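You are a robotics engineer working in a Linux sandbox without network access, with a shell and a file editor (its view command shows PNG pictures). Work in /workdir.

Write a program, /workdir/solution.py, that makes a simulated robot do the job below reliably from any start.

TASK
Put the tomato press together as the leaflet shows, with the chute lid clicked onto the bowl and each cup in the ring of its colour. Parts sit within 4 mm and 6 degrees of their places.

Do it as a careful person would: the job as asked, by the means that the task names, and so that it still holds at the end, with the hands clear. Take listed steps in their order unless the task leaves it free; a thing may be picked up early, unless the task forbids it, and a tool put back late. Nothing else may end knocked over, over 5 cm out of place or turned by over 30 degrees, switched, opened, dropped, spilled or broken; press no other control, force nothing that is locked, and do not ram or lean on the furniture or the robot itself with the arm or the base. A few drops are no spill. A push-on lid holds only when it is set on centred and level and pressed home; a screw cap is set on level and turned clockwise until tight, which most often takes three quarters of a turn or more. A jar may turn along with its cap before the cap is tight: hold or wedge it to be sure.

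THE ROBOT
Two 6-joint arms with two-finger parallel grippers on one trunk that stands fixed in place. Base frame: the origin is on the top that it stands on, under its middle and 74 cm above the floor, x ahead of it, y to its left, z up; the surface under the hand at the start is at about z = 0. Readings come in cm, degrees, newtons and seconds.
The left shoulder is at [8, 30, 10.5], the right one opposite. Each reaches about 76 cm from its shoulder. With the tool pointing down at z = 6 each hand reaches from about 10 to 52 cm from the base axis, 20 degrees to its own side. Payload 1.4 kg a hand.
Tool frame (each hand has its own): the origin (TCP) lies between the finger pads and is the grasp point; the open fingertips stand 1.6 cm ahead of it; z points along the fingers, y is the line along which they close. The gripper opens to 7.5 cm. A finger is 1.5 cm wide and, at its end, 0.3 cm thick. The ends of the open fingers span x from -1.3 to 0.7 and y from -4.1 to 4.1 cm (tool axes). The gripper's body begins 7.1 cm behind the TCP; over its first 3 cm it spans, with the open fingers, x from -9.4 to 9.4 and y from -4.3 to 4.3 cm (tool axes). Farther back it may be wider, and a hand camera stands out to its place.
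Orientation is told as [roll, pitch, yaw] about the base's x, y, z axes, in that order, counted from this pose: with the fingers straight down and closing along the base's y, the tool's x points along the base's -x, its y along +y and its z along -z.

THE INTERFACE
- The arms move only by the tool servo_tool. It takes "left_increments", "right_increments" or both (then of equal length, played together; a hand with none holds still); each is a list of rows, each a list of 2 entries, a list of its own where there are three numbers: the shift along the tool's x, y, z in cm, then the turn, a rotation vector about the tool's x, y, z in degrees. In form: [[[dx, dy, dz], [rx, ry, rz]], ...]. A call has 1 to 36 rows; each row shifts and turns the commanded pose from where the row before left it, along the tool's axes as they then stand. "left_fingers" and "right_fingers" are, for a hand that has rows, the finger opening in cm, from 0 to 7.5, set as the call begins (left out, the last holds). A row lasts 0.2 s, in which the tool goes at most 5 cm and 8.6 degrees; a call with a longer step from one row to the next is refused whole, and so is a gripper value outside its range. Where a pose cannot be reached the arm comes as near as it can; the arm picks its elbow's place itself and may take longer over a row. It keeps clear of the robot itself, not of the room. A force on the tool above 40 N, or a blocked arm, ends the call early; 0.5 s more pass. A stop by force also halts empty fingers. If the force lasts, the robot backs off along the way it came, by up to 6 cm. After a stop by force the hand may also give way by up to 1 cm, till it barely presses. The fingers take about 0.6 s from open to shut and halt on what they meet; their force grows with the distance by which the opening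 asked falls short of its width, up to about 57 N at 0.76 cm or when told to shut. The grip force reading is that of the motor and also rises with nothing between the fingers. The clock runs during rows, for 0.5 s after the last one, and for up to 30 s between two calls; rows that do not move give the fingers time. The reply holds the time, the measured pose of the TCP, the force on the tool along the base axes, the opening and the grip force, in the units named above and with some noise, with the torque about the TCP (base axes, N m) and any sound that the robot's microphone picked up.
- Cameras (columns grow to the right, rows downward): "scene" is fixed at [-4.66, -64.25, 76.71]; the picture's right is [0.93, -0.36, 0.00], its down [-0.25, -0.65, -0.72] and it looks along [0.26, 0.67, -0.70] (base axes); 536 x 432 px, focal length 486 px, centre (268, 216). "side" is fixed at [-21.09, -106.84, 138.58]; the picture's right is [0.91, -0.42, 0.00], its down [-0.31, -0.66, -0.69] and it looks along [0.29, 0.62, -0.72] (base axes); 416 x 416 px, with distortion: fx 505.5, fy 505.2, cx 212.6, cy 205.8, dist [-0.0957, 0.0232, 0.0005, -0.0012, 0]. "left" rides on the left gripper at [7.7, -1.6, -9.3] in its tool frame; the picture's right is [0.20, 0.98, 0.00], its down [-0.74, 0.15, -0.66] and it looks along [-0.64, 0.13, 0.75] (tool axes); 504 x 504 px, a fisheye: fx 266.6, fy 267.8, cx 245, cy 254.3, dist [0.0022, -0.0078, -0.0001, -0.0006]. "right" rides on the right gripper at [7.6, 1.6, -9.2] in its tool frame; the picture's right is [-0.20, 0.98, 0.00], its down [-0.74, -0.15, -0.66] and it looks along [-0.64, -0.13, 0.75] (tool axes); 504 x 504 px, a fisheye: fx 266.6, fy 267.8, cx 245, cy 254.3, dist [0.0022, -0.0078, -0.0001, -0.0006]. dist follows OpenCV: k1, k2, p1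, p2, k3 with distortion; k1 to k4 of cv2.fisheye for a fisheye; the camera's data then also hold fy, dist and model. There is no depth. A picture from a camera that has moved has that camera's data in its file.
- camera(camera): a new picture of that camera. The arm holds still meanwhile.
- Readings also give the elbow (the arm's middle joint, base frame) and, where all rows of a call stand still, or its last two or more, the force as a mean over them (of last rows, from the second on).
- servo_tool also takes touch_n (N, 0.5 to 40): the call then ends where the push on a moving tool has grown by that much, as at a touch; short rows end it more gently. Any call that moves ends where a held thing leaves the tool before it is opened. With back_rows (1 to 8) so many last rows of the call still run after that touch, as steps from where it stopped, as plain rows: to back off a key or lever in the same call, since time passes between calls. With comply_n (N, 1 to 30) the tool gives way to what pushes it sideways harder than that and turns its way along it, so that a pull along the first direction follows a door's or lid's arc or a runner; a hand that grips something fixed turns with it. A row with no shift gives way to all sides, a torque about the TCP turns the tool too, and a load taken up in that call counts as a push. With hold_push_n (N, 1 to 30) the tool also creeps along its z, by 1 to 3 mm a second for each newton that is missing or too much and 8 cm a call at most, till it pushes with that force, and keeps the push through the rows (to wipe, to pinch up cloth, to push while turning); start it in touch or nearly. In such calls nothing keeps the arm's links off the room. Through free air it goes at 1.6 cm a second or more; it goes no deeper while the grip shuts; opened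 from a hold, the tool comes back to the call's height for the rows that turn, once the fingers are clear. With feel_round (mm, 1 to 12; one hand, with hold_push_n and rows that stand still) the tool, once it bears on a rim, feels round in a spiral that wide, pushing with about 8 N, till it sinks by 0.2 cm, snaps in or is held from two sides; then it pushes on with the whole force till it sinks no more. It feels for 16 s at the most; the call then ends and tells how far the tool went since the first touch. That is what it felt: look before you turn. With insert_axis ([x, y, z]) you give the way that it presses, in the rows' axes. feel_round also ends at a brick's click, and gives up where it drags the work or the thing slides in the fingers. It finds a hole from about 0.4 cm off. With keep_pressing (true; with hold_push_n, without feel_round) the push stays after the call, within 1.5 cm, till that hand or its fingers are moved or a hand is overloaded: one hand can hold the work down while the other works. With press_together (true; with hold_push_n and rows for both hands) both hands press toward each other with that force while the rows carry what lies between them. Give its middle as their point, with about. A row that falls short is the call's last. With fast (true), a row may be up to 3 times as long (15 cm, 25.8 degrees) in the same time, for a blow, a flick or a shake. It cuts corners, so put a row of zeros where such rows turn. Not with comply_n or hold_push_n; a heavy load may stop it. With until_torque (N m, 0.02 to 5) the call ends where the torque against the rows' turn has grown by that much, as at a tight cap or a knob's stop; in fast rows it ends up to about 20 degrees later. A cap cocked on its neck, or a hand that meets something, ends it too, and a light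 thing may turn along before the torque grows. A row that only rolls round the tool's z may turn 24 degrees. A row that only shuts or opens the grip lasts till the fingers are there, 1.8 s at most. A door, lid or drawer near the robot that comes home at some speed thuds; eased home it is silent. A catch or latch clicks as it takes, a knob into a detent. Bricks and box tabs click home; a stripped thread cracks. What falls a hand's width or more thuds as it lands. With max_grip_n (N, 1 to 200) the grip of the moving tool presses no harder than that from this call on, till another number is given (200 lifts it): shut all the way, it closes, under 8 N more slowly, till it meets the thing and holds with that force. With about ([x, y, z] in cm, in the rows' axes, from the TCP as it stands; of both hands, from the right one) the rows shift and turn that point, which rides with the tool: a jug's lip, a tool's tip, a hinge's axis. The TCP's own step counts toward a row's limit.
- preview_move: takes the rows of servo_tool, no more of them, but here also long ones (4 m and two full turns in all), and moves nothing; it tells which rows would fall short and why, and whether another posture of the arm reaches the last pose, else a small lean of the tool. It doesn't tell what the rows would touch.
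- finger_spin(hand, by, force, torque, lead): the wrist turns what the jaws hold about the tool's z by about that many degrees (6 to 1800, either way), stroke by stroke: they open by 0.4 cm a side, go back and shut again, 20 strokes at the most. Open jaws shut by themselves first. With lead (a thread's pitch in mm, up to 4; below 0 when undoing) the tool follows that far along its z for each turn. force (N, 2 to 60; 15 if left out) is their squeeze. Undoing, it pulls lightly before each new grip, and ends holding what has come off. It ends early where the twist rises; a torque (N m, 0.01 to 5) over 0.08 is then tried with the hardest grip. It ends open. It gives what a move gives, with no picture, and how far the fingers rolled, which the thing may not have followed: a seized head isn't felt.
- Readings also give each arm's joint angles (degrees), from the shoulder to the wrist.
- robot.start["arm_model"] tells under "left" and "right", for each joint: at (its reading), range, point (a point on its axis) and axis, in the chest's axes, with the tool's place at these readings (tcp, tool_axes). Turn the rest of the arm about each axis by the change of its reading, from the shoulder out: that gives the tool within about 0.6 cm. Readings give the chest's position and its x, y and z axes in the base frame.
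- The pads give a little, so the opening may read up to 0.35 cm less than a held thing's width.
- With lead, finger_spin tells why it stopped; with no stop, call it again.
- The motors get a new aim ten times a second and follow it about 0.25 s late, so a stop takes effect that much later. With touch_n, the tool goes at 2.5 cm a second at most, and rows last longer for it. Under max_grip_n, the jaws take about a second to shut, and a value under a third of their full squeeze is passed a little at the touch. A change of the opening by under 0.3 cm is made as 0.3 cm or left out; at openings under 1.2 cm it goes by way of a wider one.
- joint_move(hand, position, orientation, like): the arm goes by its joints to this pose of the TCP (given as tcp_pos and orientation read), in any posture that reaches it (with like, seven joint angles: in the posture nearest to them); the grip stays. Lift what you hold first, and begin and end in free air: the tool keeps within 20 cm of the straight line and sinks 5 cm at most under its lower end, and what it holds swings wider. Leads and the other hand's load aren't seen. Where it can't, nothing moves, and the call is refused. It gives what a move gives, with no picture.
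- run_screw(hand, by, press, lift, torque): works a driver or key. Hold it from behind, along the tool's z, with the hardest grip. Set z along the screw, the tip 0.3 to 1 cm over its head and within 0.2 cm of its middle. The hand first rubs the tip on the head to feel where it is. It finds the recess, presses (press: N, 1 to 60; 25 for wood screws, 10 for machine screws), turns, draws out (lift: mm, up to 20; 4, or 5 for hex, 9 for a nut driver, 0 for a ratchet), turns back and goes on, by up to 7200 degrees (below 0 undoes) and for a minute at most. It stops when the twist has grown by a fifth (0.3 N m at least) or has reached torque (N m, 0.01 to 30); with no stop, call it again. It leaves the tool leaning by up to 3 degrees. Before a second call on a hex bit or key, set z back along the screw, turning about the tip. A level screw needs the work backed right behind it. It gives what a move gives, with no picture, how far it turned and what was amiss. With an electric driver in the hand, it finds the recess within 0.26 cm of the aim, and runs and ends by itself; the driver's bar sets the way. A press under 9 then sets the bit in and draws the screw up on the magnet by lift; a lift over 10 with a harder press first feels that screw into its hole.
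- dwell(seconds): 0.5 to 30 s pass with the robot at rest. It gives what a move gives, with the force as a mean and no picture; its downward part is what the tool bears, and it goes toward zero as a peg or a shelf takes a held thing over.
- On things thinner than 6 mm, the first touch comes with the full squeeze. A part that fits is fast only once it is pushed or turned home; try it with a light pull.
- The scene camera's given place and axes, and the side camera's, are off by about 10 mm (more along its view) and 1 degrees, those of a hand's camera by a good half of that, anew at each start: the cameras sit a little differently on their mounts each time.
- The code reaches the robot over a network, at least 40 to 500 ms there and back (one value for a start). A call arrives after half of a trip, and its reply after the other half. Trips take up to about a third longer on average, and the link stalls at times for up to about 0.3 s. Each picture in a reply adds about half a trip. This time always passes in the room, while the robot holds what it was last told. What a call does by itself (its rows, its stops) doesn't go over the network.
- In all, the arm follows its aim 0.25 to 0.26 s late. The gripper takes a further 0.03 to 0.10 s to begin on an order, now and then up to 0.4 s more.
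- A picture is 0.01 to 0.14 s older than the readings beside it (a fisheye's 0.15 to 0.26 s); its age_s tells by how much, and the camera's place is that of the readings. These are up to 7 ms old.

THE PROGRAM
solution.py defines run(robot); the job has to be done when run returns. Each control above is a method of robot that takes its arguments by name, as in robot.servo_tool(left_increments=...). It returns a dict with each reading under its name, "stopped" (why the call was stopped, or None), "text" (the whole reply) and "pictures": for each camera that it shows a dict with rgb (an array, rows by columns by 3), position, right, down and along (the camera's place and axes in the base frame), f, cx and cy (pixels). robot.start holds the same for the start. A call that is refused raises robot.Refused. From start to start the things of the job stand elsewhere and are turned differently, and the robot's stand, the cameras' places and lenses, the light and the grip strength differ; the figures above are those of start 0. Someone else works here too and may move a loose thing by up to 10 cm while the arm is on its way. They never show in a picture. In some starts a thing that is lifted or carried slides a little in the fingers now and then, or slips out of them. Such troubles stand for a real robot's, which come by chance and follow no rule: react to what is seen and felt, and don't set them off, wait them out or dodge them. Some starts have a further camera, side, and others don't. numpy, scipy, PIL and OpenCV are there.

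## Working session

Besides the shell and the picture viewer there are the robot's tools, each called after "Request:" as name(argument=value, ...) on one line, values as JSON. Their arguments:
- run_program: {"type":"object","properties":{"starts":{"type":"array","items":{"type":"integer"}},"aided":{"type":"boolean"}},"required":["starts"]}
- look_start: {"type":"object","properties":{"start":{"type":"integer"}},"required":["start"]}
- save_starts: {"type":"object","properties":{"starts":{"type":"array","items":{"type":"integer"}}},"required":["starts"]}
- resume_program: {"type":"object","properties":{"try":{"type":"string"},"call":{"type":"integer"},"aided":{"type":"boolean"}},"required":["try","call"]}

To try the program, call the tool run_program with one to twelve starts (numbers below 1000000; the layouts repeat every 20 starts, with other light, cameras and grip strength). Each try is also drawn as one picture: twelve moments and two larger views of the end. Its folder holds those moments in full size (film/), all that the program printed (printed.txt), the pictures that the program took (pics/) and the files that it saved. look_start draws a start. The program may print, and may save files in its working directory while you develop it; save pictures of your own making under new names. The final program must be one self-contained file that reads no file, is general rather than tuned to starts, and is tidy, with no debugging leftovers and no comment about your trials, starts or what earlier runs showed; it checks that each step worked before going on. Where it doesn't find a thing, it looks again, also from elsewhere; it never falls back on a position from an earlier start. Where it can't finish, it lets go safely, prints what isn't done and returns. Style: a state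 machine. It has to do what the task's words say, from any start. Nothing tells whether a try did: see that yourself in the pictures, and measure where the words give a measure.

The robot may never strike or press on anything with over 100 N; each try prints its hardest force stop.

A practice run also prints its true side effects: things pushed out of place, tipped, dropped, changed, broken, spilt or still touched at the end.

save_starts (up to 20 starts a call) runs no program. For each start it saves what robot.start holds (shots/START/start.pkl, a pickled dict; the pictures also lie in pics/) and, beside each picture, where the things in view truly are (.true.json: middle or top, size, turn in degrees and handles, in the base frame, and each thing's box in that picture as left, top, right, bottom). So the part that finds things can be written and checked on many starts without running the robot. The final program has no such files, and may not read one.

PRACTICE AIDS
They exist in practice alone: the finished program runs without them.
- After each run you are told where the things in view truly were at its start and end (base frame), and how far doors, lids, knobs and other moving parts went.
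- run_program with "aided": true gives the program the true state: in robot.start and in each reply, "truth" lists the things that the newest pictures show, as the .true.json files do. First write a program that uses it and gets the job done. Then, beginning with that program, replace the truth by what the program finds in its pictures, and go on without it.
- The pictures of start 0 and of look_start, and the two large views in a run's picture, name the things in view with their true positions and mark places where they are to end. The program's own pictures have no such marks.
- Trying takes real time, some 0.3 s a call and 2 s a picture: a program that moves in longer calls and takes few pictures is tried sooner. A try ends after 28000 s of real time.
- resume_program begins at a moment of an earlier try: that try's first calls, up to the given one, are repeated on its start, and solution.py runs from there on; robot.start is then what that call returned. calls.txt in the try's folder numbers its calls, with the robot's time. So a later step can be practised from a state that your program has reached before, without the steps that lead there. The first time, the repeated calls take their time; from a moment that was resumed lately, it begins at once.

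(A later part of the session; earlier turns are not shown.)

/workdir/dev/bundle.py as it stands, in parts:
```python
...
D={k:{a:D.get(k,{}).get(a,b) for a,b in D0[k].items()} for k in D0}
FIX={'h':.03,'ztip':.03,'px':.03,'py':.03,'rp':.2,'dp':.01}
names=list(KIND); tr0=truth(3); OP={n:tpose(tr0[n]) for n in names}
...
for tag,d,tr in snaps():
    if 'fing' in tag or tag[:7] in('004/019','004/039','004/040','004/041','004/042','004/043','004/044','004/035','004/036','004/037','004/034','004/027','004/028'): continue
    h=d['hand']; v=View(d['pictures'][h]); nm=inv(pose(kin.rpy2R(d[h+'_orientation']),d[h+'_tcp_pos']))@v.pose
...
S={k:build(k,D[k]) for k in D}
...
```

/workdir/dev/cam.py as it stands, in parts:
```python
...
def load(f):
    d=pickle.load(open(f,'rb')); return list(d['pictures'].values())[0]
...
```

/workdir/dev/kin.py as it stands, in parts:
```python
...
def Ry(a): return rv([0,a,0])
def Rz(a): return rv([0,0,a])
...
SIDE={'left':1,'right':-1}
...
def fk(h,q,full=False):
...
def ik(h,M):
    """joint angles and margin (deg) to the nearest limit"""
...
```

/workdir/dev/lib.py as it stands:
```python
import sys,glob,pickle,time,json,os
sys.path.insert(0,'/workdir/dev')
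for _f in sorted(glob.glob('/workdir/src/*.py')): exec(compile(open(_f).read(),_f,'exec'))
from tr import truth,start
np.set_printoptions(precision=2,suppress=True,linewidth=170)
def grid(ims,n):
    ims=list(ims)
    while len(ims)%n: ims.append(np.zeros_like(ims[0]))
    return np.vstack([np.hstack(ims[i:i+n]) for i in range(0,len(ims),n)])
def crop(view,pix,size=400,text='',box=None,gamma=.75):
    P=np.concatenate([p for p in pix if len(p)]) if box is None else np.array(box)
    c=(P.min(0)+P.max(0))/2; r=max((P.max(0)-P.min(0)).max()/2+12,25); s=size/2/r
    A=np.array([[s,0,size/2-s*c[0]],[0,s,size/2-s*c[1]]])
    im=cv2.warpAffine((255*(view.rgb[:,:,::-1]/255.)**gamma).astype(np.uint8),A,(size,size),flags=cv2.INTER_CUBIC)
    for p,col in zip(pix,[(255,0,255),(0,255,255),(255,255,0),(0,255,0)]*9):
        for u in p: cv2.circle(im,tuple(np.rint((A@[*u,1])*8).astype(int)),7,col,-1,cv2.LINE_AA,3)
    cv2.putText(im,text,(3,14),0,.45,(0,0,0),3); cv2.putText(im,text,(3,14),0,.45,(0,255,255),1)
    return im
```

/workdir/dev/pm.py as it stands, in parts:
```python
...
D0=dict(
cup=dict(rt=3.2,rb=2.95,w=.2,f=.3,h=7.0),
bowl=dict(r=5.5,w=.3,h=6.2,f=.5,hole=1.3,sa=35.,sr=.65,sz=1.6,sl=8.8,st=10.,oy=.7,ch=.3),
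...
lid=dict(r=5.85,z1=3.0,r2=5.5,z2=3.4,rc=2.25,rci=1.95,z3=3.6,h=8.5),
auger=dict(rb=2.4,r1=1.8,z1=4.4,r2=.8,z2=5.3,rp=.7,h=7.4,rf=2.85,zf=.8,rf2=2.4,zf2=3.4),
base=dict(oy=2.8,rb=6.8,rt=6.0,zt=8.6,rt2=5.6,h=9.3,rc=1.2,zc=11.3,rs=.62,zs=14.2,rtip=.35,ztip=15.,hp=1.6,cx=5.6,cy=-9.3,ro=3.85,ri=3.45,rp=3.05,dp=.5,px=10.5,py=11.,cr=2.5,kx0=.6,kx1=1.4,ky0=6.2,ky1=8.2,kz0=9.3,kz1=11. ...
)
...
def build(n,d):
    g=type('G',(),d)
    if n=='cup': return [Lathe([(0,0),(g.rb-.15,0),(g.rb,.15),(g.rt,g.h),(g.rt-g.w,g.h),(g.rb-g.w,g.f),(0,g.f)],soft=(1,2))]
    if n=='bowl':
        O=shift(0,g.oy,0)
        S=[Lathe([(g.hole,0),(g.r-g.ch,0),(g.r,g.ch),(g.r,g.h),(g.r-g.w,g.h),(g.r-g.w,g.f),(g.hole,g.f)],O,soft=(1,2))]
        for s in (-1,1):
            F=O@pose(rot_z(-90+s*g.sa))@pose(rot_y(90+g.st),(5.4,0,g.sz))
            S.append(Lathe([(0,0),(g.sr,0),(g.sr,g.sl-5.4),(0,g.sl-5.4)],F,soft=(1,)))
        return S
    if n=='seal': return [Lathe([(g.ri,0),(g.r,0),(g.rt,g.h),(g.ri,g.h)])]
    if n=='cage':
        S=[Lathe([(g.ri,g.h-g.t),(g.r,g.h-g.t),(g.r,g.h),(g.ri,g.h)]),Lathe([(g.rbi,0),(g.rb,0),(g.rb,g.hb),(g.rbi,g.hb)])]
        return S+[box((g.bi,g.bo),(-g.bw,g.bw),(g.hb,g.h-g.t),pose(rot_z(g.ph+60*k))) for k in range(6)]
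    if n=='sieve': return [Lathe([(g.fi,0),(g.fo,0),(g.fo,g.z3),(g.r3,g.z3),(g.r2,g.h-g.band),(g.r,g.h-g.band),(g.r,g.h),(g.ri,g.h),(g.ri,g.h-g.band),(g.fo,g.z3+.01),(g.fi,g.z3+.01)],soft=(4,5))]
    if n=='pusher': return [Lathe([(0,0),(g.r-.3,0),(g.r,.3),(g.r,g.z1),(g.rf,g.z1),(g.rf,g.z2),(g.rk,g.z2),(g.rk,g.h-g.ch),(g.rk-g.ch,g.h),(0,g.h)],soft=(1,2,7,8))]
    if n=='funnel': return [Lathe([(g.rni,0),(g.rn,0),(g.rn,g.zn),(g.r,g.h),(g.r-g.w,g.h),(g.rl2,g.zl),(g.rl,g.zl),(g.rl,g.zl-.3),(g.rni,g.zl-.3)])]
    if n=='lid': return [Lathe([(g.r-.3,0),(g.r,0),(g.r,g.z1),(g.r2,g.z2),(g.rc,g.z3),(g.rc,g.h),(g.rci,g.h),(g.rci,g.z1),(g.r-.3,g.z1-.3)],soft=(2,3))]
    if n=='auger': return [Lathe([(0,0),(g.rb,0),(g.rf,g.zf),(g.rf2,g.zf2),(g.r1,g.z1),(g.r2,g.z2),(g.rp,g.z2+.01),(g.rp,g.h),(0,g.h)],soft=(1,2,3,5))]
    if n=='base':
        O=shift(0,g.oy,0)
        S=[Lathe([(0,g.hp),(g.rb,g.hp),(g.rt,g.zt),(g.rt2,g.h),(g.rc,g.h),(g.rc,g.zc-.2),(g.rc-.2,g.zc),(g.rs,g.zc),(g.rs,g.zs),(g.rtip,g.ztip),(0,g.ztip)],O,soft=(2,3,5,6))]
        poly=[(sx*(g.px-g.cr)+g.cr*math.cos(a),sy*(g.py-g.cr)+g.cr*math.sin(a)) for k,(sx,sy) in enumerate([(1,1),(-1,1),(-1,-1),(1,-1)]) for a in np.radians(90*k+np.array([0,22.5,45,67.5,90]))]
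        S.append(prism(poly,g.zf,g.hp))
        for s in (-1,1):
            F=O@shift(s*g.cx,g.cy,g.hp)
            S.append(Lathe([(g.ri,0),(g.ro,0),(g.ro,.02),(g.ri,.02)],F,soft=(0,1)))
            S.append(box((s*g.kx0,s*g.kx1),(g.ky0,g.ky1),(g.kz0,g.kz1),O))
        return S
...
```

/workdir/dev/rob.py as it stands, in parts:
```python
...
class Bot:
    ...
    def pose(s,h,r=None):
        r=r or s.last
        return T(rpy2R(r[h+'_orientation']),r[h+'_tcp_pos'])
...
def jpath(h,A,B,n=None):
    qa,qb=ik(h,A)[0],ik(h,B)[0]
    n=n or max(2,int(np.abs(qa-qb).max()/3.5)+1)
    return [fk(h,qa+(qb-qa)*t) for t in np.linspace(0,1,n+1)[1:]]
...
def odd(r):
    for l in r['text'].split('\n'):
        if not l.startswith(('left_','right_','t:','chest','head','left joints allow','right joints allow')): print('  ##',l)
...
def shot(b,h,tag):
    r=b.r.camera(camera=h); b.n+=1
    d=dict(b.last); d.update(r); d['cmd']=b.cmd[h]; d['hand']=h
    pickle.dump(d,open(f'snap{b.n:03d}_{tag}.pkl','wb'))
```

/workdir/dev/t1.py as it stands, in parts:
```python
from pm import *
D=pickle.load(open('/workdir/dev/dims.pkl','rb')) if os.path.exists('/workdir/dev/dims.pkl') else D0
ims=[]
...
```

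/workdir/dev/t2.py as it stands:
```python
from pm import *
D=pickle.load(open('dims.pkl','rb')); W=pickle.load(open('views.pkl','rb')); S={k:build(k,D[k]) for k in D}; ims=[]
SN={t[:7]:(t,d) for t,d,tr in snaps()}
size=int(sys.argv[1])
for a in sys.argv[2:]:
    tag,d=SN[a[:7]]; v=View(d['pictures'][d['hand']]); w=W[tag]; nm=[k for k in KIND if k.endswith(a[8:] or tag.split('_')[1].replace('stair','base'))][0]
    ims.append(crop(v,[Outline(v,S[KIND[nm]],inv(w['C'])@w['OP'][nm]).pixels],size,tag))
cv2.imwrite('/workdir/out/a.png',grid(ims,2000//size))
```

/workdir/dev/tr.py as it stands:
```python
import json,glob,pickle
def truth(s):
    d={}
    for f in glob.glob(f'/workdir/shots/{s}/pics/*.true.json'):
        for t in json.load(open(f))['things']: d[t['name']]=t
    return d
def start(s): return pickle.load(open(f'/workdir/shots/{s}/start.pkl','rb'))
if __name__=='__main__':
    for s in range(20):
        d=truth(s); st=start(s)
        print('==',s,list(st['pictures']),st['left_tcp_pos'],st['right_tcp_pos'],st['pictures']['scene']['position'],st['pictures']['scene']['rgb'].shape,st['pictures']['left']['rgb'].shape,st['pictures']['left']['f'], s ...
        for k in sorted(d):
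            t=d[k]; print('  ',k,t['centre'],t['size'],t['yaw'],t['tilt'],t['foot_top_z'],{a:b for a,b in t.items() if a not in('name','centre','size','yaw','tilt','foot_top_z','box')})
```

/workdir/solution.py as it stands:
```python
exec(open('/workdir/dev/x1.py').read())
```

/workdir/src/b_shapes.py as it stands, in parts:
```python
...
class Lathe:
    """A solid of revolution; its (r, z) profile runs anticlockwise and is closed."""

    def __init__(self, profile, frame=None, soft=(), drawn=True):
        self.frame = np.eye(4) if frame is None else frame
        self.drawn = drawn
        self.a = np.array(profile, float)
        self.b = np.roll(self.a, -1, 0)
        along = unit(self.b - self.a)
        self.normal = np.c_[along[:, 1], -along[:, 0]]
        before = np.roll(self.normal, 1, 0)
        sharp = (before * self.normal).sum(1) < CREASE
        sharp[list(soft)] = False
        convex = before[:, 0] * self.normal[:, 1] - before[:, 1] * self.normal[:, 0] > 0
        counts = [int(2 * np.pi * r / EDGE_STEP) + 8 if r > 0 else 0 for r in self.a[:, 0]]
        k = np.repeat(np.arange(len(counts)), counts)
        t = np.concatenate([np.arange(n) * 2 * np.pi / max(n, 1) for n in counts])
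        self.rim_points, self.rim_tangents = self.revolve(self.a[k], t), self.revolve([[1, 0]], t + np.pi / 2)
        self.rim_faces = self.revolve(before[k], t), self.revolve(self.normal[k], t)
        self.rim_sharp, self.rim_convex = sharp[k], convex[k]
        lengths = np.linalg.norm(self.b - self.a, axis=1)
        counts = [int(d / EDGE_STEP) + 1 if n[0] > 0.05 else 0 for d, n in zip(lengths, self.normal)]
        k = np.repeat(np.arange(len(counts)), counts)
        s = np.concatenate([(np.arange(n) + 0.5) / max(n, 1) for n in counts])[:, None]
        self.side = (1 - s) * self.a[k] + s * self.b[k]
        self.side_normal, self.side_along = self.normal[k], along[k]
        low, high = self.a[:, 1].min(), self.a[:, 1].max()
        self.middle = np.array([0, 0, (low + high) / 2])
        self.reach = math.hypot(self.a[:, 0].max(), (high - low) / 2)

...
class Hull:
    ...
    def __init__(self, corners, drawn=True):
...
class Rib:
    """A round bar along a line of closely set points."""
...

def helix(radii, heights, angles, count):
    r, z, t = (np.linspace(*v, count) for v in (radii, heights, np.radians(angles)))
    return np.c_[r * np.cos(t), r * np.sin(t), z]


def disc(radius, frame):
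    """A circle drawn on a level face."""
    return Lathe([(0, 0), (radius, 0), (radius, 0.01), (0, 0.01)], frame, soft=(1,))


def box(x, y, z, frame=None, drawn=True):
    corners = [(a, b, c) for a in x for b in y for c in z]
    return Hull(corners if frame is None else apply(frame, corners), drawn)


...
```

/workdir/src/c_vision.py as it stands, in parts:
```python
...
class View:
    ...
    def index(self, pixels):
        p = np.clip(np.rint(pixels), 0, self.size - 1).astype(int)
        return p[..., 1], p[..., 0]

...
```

View /workdir/out/a.png

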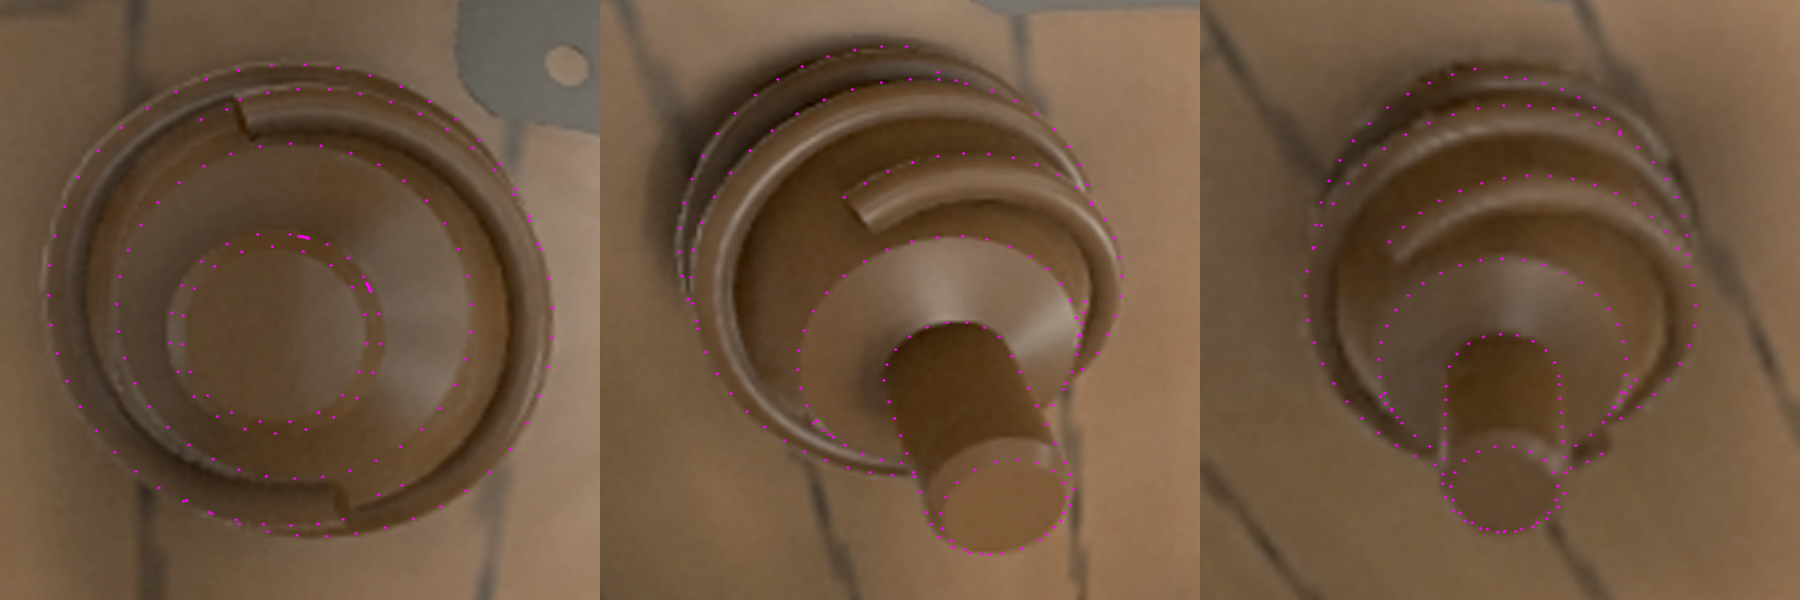

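```bash
cd /workdir; python3 - <<'EOF'
s=open('src/b_shapes.py').read()
s=s.replace('''def helix(radii, heights, angles, count):
    r, z, t = (np.linspace(*v, count) for v in (radii, heights, np.radians(angles)))
    return np.c_[r * np.cos(t), r * np.sin(t), z]
''','''def helix(profile, first, last, count=56):
    """Points that wind up an (r, z) profile from one angle to another."""
    radii, heights = np.transpose(profile)
    z, t = np.linspace(heights[0], heights[-1], count), np.radians(np.linspace(first, last, count))
    r = np.interp(z, heights, radii)
    return np.c_[r * np.cos(t), r * np.sin(t), z]
''')
s=s.replace("def __init__(self, profile, frame=None, soft=(), drawn=True):","def __init__(self, profile, frame=None, soft=(), hard=(), drawn=True):").replace("        sharp[list(soft)] = False\n","        sharp[list(soft)], sharp[list(hard)] = False, True\n")
open('src/b_shapes.py','w').write(s)
s=open('dev/pm.py').read()
s=s.replace("cup=dict(rt=3.2,rb=2.95,w=.2,f=.3,h=7.0)","cup=dict(rt=3.35,rb=3.06,w=.2,f=.3,h=7.0,rf=2.85)")
s=s.replace("(g.rb-g.w,g.f),(0,g.f)],soft=(1,2))]\n    if n=='bowl'","(g.rf,g.f),(0,g.f)],soft=(1,2))]\n    if n=='bowl'")
s=s.replace("        return S\n    if n=='seal'","        S.append(box((-.55,.55),(5.45,7.2),(0.0,1.5),O))\n        return S\n    if n=='seal'")
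s=s.replace("(g.r-.3,g.z1-.3)],soft=(2,3))]","(g.r-.3,g.z1-.3)],hard=(2,3))]")
a=s.index("    if n=='auger'"); b=s.index("    if n=='base'")
s=s[:a]+"""    if n=='auger': return [Lathe([(0,0),(2.42,0),(2.41,3.0),(1.71,4.62),(g.rp,4.99),(g.rp,g.h-.1),(g.rp-.1,g.h),(0,g.h)],soft=(2,5))]+[Rib(helix([(2.62,.6),(2.61,3.0),(2.02,4.18)],k+107-418,k+107),.27) for k in (0,180)]\n"""+s[b:]
s=s.replace("auger=dict(rb=2.4,r1=1.8,z1=4.4,r2=.8,z2=5.3,rp=.7,h=7.4,rf=2.85,zf=.8,rf2=2.4,zf2=3.4)","auger=dict(rp=.76,h=7.4)")
s=s.replace("O,soft=(2,3,5,6))]","O,soft=(2,5,6))]")
s=s.replace("S.append(Lathe([(g.ri,0),(g.ro,0),(g.ro,.02),(g.ri,.02)],F,soft=(0,1)))","S+=[disc(r,F) for r in (g.ro,g.ri,g.rp)]")
s=s.replace("ro=3.85,ri=3.45,rp=3.05","ro=3.95,ri=3.55,rp=3.2")
open('dev/pm.py','w').write(s)
import pickle
D=pickle.load(open('dev/dims.pkl','rb')); D['cup'].update(rt=3.35,w=.2,f=.3); D['base'].update(ro=3.95,ri=3.55,rp=3.2); D['auger']=dict(rp=.76,h=7.4); print(D['base'])
pickle.dump(D,open('dev/dims.pkl','wb'))
EOF
cd dev; sed -i "s/FIX={'h':.03,/FIX={'w':.08,'h':.03,/; s/'004\/028'): continue/'004\/028','004\/020','004\/021','004\/038','004\/031','004\/032','004\/033','004\/029','004\/030'): continue/" bundle.py; time python3 bundle.py; python3 t2.py 660 005/001 005/002 005/038 005/029 004/025 004/023
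```

```text
{'oy': np.float64(2.7672362832896997), 'rb': np.float64(6.484356780804007), 'rt': np.float64(5.931989608930262), 'zt': np.float64(8.78337934814537), 'rt2': np.float64(5.60916034002349), 'h': np.float64(9.747244204937626), 'rc': np.float64(1.3799038231446838), 'zc': np.float64(11.644401034850567), 'rs': np.float64(0.6339644012585194), 'zs': np.float64(14.259254662840045), 'rtip': np.float64(0.26614183820558357), 'ztip': np.float64(15.08403176167705), 'hp': np.float64(1.256498997675682), 'cx': np.float64(5.770263666154788), 'cy': np.float64(-9.394210139540311), 'ro': 3.95, 'ri': 3.55, 'rp': 3.2, 'dp': np.float64(0.5), 'px': np.float64(10.52470137791411), 'py': np.float64(11.294637699397883), 'cr': np.float64(3.2719286816074526), 'kx0': np.float64(0.7406614100542754), 'kx1': np.float64(1.6970860041403766), 'ky0': np.float64(5.927390714648807), 'ky1': np.float64(7.583663044556027), 'kz0': np.float64(9.860734236837573), 'kz1': np.float64(11.632386544854894), 'zf': np.float64(0.43723156192301005)}
cup rt=3.40 rb=2.99 w=0.19 f=0.33 h=6.95 rf=2.92
bowl r=5.50 w=0.35 h=6.18 f=0.50 hole=1.46 sa=32.10 sr=0.66 sz=1.75 sl=9.13 st=10.28 oy=0.45 ch=0.23
seal r=2.22 ri=1.45 h=1.14 rt=1.99
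cage r=4.97 ri=4.58 h=6.37 t=0.82 rb=5.08 rbi=3.97 hb=0.47 bo=4.89 bi=4.56 bw=0.38 ph=-0.02
sieve r=4.43 ri=4.01 h=7.59 band=0.94 r2=4.38 r3=3.41 z3=0.42 fo=3.08 fi=2.45
pusher r=1.92 z1=4.59 z2=4.99 rf=2.53 rk=1.28 h=7.90 ch=0.24
funnel rn=2.84 rni=2.70 zn=1.33 r=5.38 w=0.40 h=3.60 rl=2.12 rl2=2.84 zl=1.58
lid r=5.77 z1=3.03 r2=5.46 z2=3.45 rc=2.43 rci=2.03 z3=3.45 h=8.53
auger rp=0.76 h=7.39
base oy=3.00 rb=6.49 rt=5.92 zt=8.86 rt2=5.55 h=9.88 rc=1.38 zc=11.71 rs=0.63 zs=14.34 rtip=0.27 ztip=14.96 hp=1.26 cx=5.77 cy=-9.43 ro=3.90 ri=3.49 rp=3.23 dp=0.50 px=10.55 py=11.06 cr=3.14 kx0=0.74 kx1=1.69 ky0=5.93 ky1=7.59 kz0=9.93 kz1=11.68 zf=0.46
[[0.01, -0.03, 0.0], [0.06, 0.01, -0.0], [0.04, -0.0, -0.19], [0.03, -0.01, 0.0], [0.02, 0.0, -0.0], [-0.0, 0.02, -0.0], [0.06, 0.02, 0.0], [-0.01, -0.11, 0.0], [-0.03, -0.08, -0.0], [0.0, 0.04, -0.01], [0.0, 0.02, -0.5]]
low [('005/039_base', np.float64(0.41))]
real	0m57.436s
user	0m53.101s
sys	0m4.524s
```

View /workdir/out/a.png

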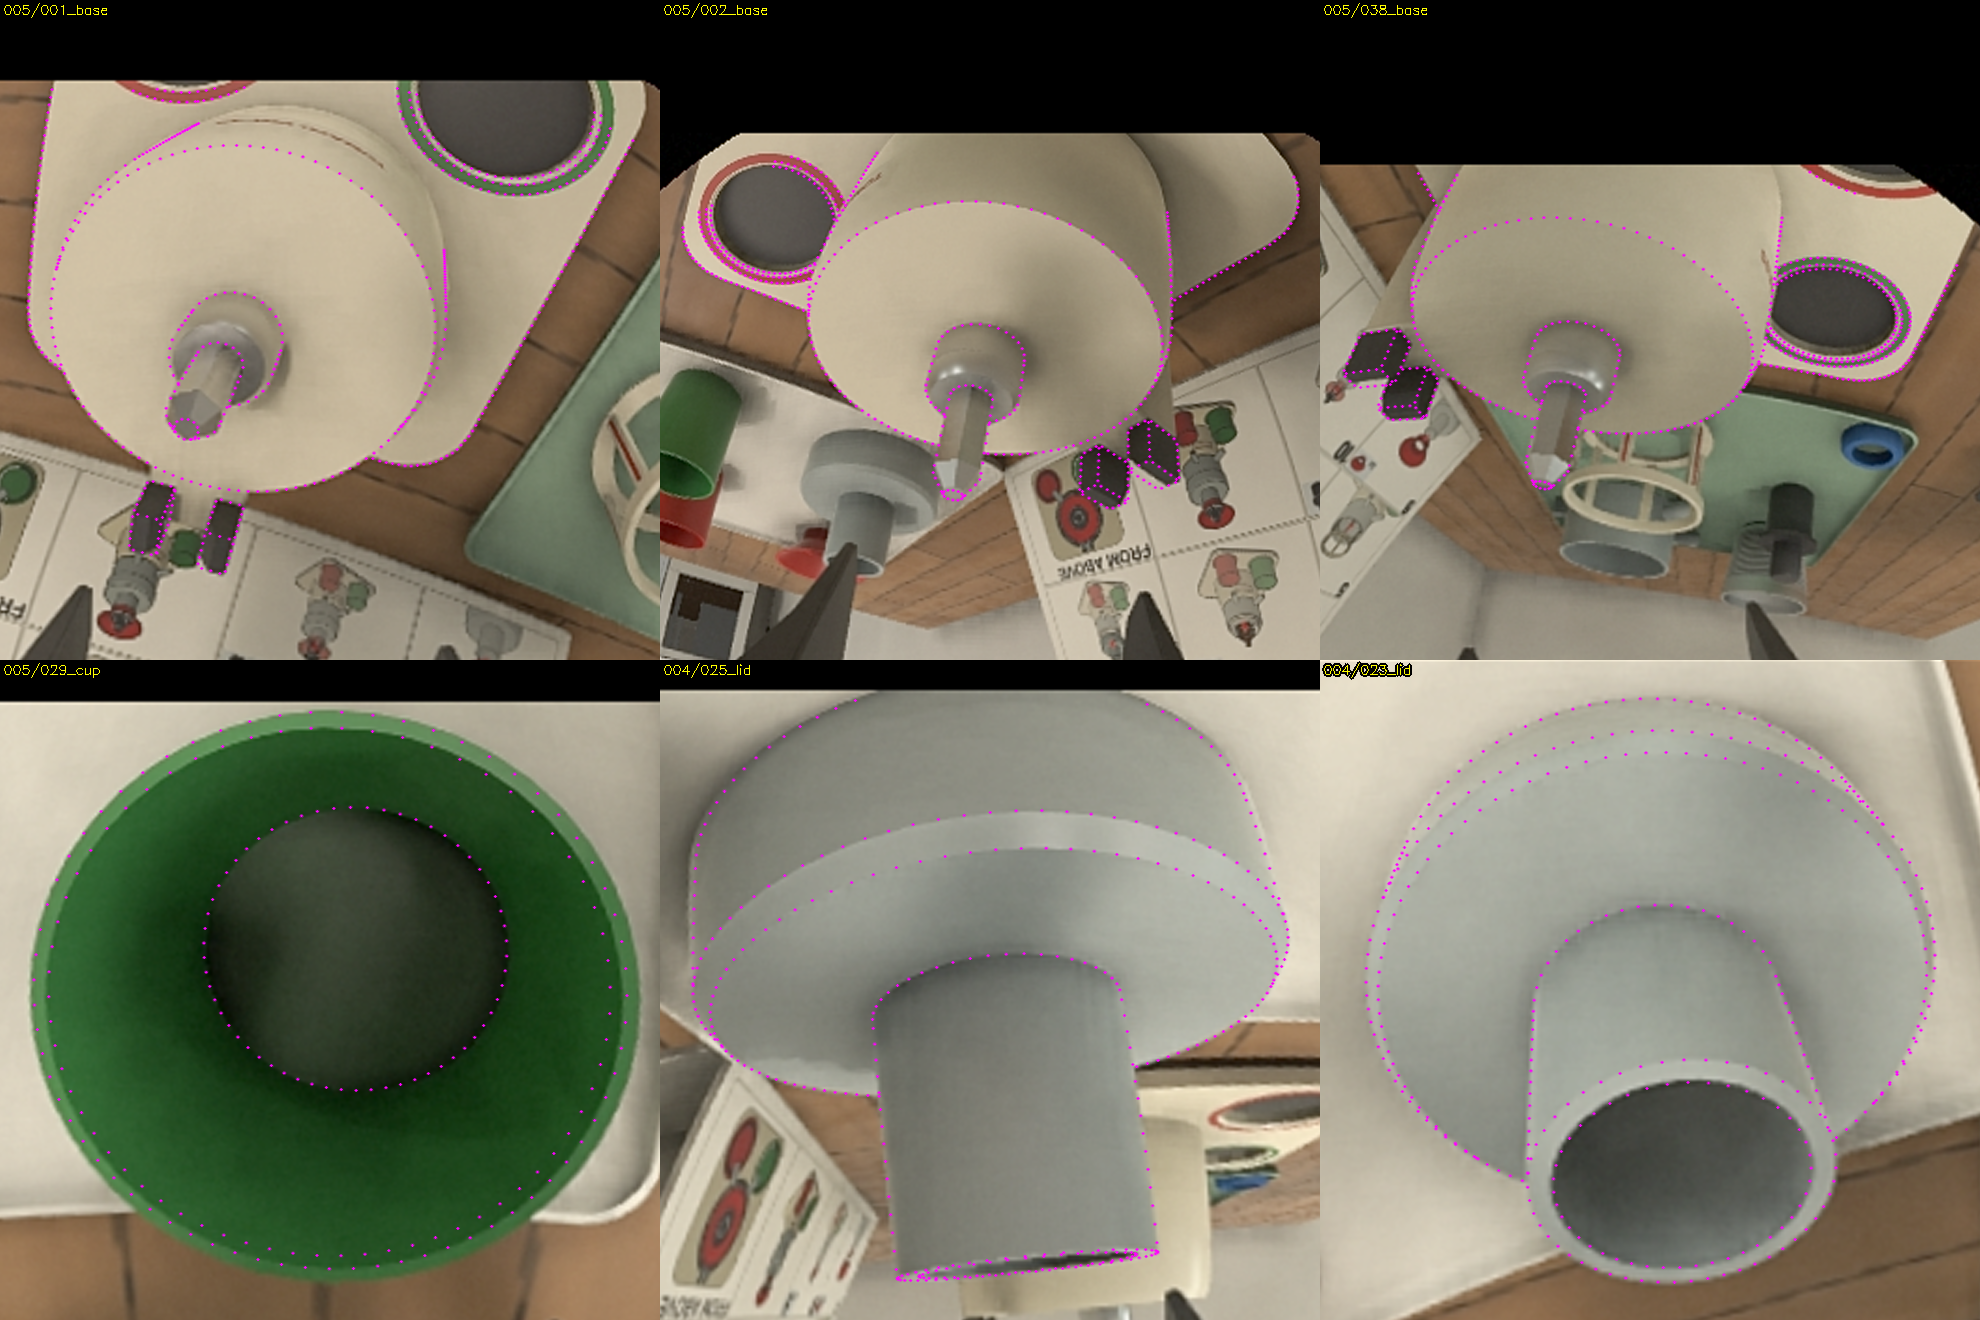

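```bash
cd /workdir; cat > dev/x2.py <<'EOF'
import sys; sys.path.insert(0,'/workdir/dev')
from rob import *
def run(robot):
    b=Bot(robot)
    def both(Q):
        P={h:jpath(h,b.cmd[h],fk(h,Q[h]),n=max(2,int(max(np.abs(ik(g,b.cmd[g])[0]-Q[g]).max() for g in SIDE)/4)+1)) for h in SIDE}
        rows={h:[] for h in SIDE}
        for h in SIDE:
            for M in P[h]: rows[h]+=b.rows(b.cmd[h],M,99,99); b.cmd[h]=M
            rows[h]+=[[[0,0,0],[0,0,0]]]
        for i in range(0,len(rows['left']),36):
            b.last=robot.servo_tool(**{h+'_increments':rows[h][i:i+36] for h in SIDE}); odd(b.last)
    Q={}
    for h in SIDE:
        M=b.cmd[h].copy(); M[2,3]+=7; q=ik(h,b.cmd[h])[0]; M[:3,:3]=Rz(-SIDE[h]*q[0])@Ry(-15)@Rz(SIDE[h]*q[0])@M[:3,:3]; Q[h]=ik(h,M)[0]
    both(Q)
    S=lambda a:np.array([a,-27,100,85,90,0.])
    both({h:S(Q[h][0]) for h in SIDE})
    for a,c in ((-40,70),(15,15),(70,-40)):
        both({'left':S(a),'right':S(c)})
        for h in SIDE: shot(b,h,'sur'); print(h,ik(h,b.pose(h))[0]-ik(h,b.cmd[h])[0])
EOF
echo "exec(open('/workdir/dev/x2.py').read())" > solution.py
```

```text
(no output)
```

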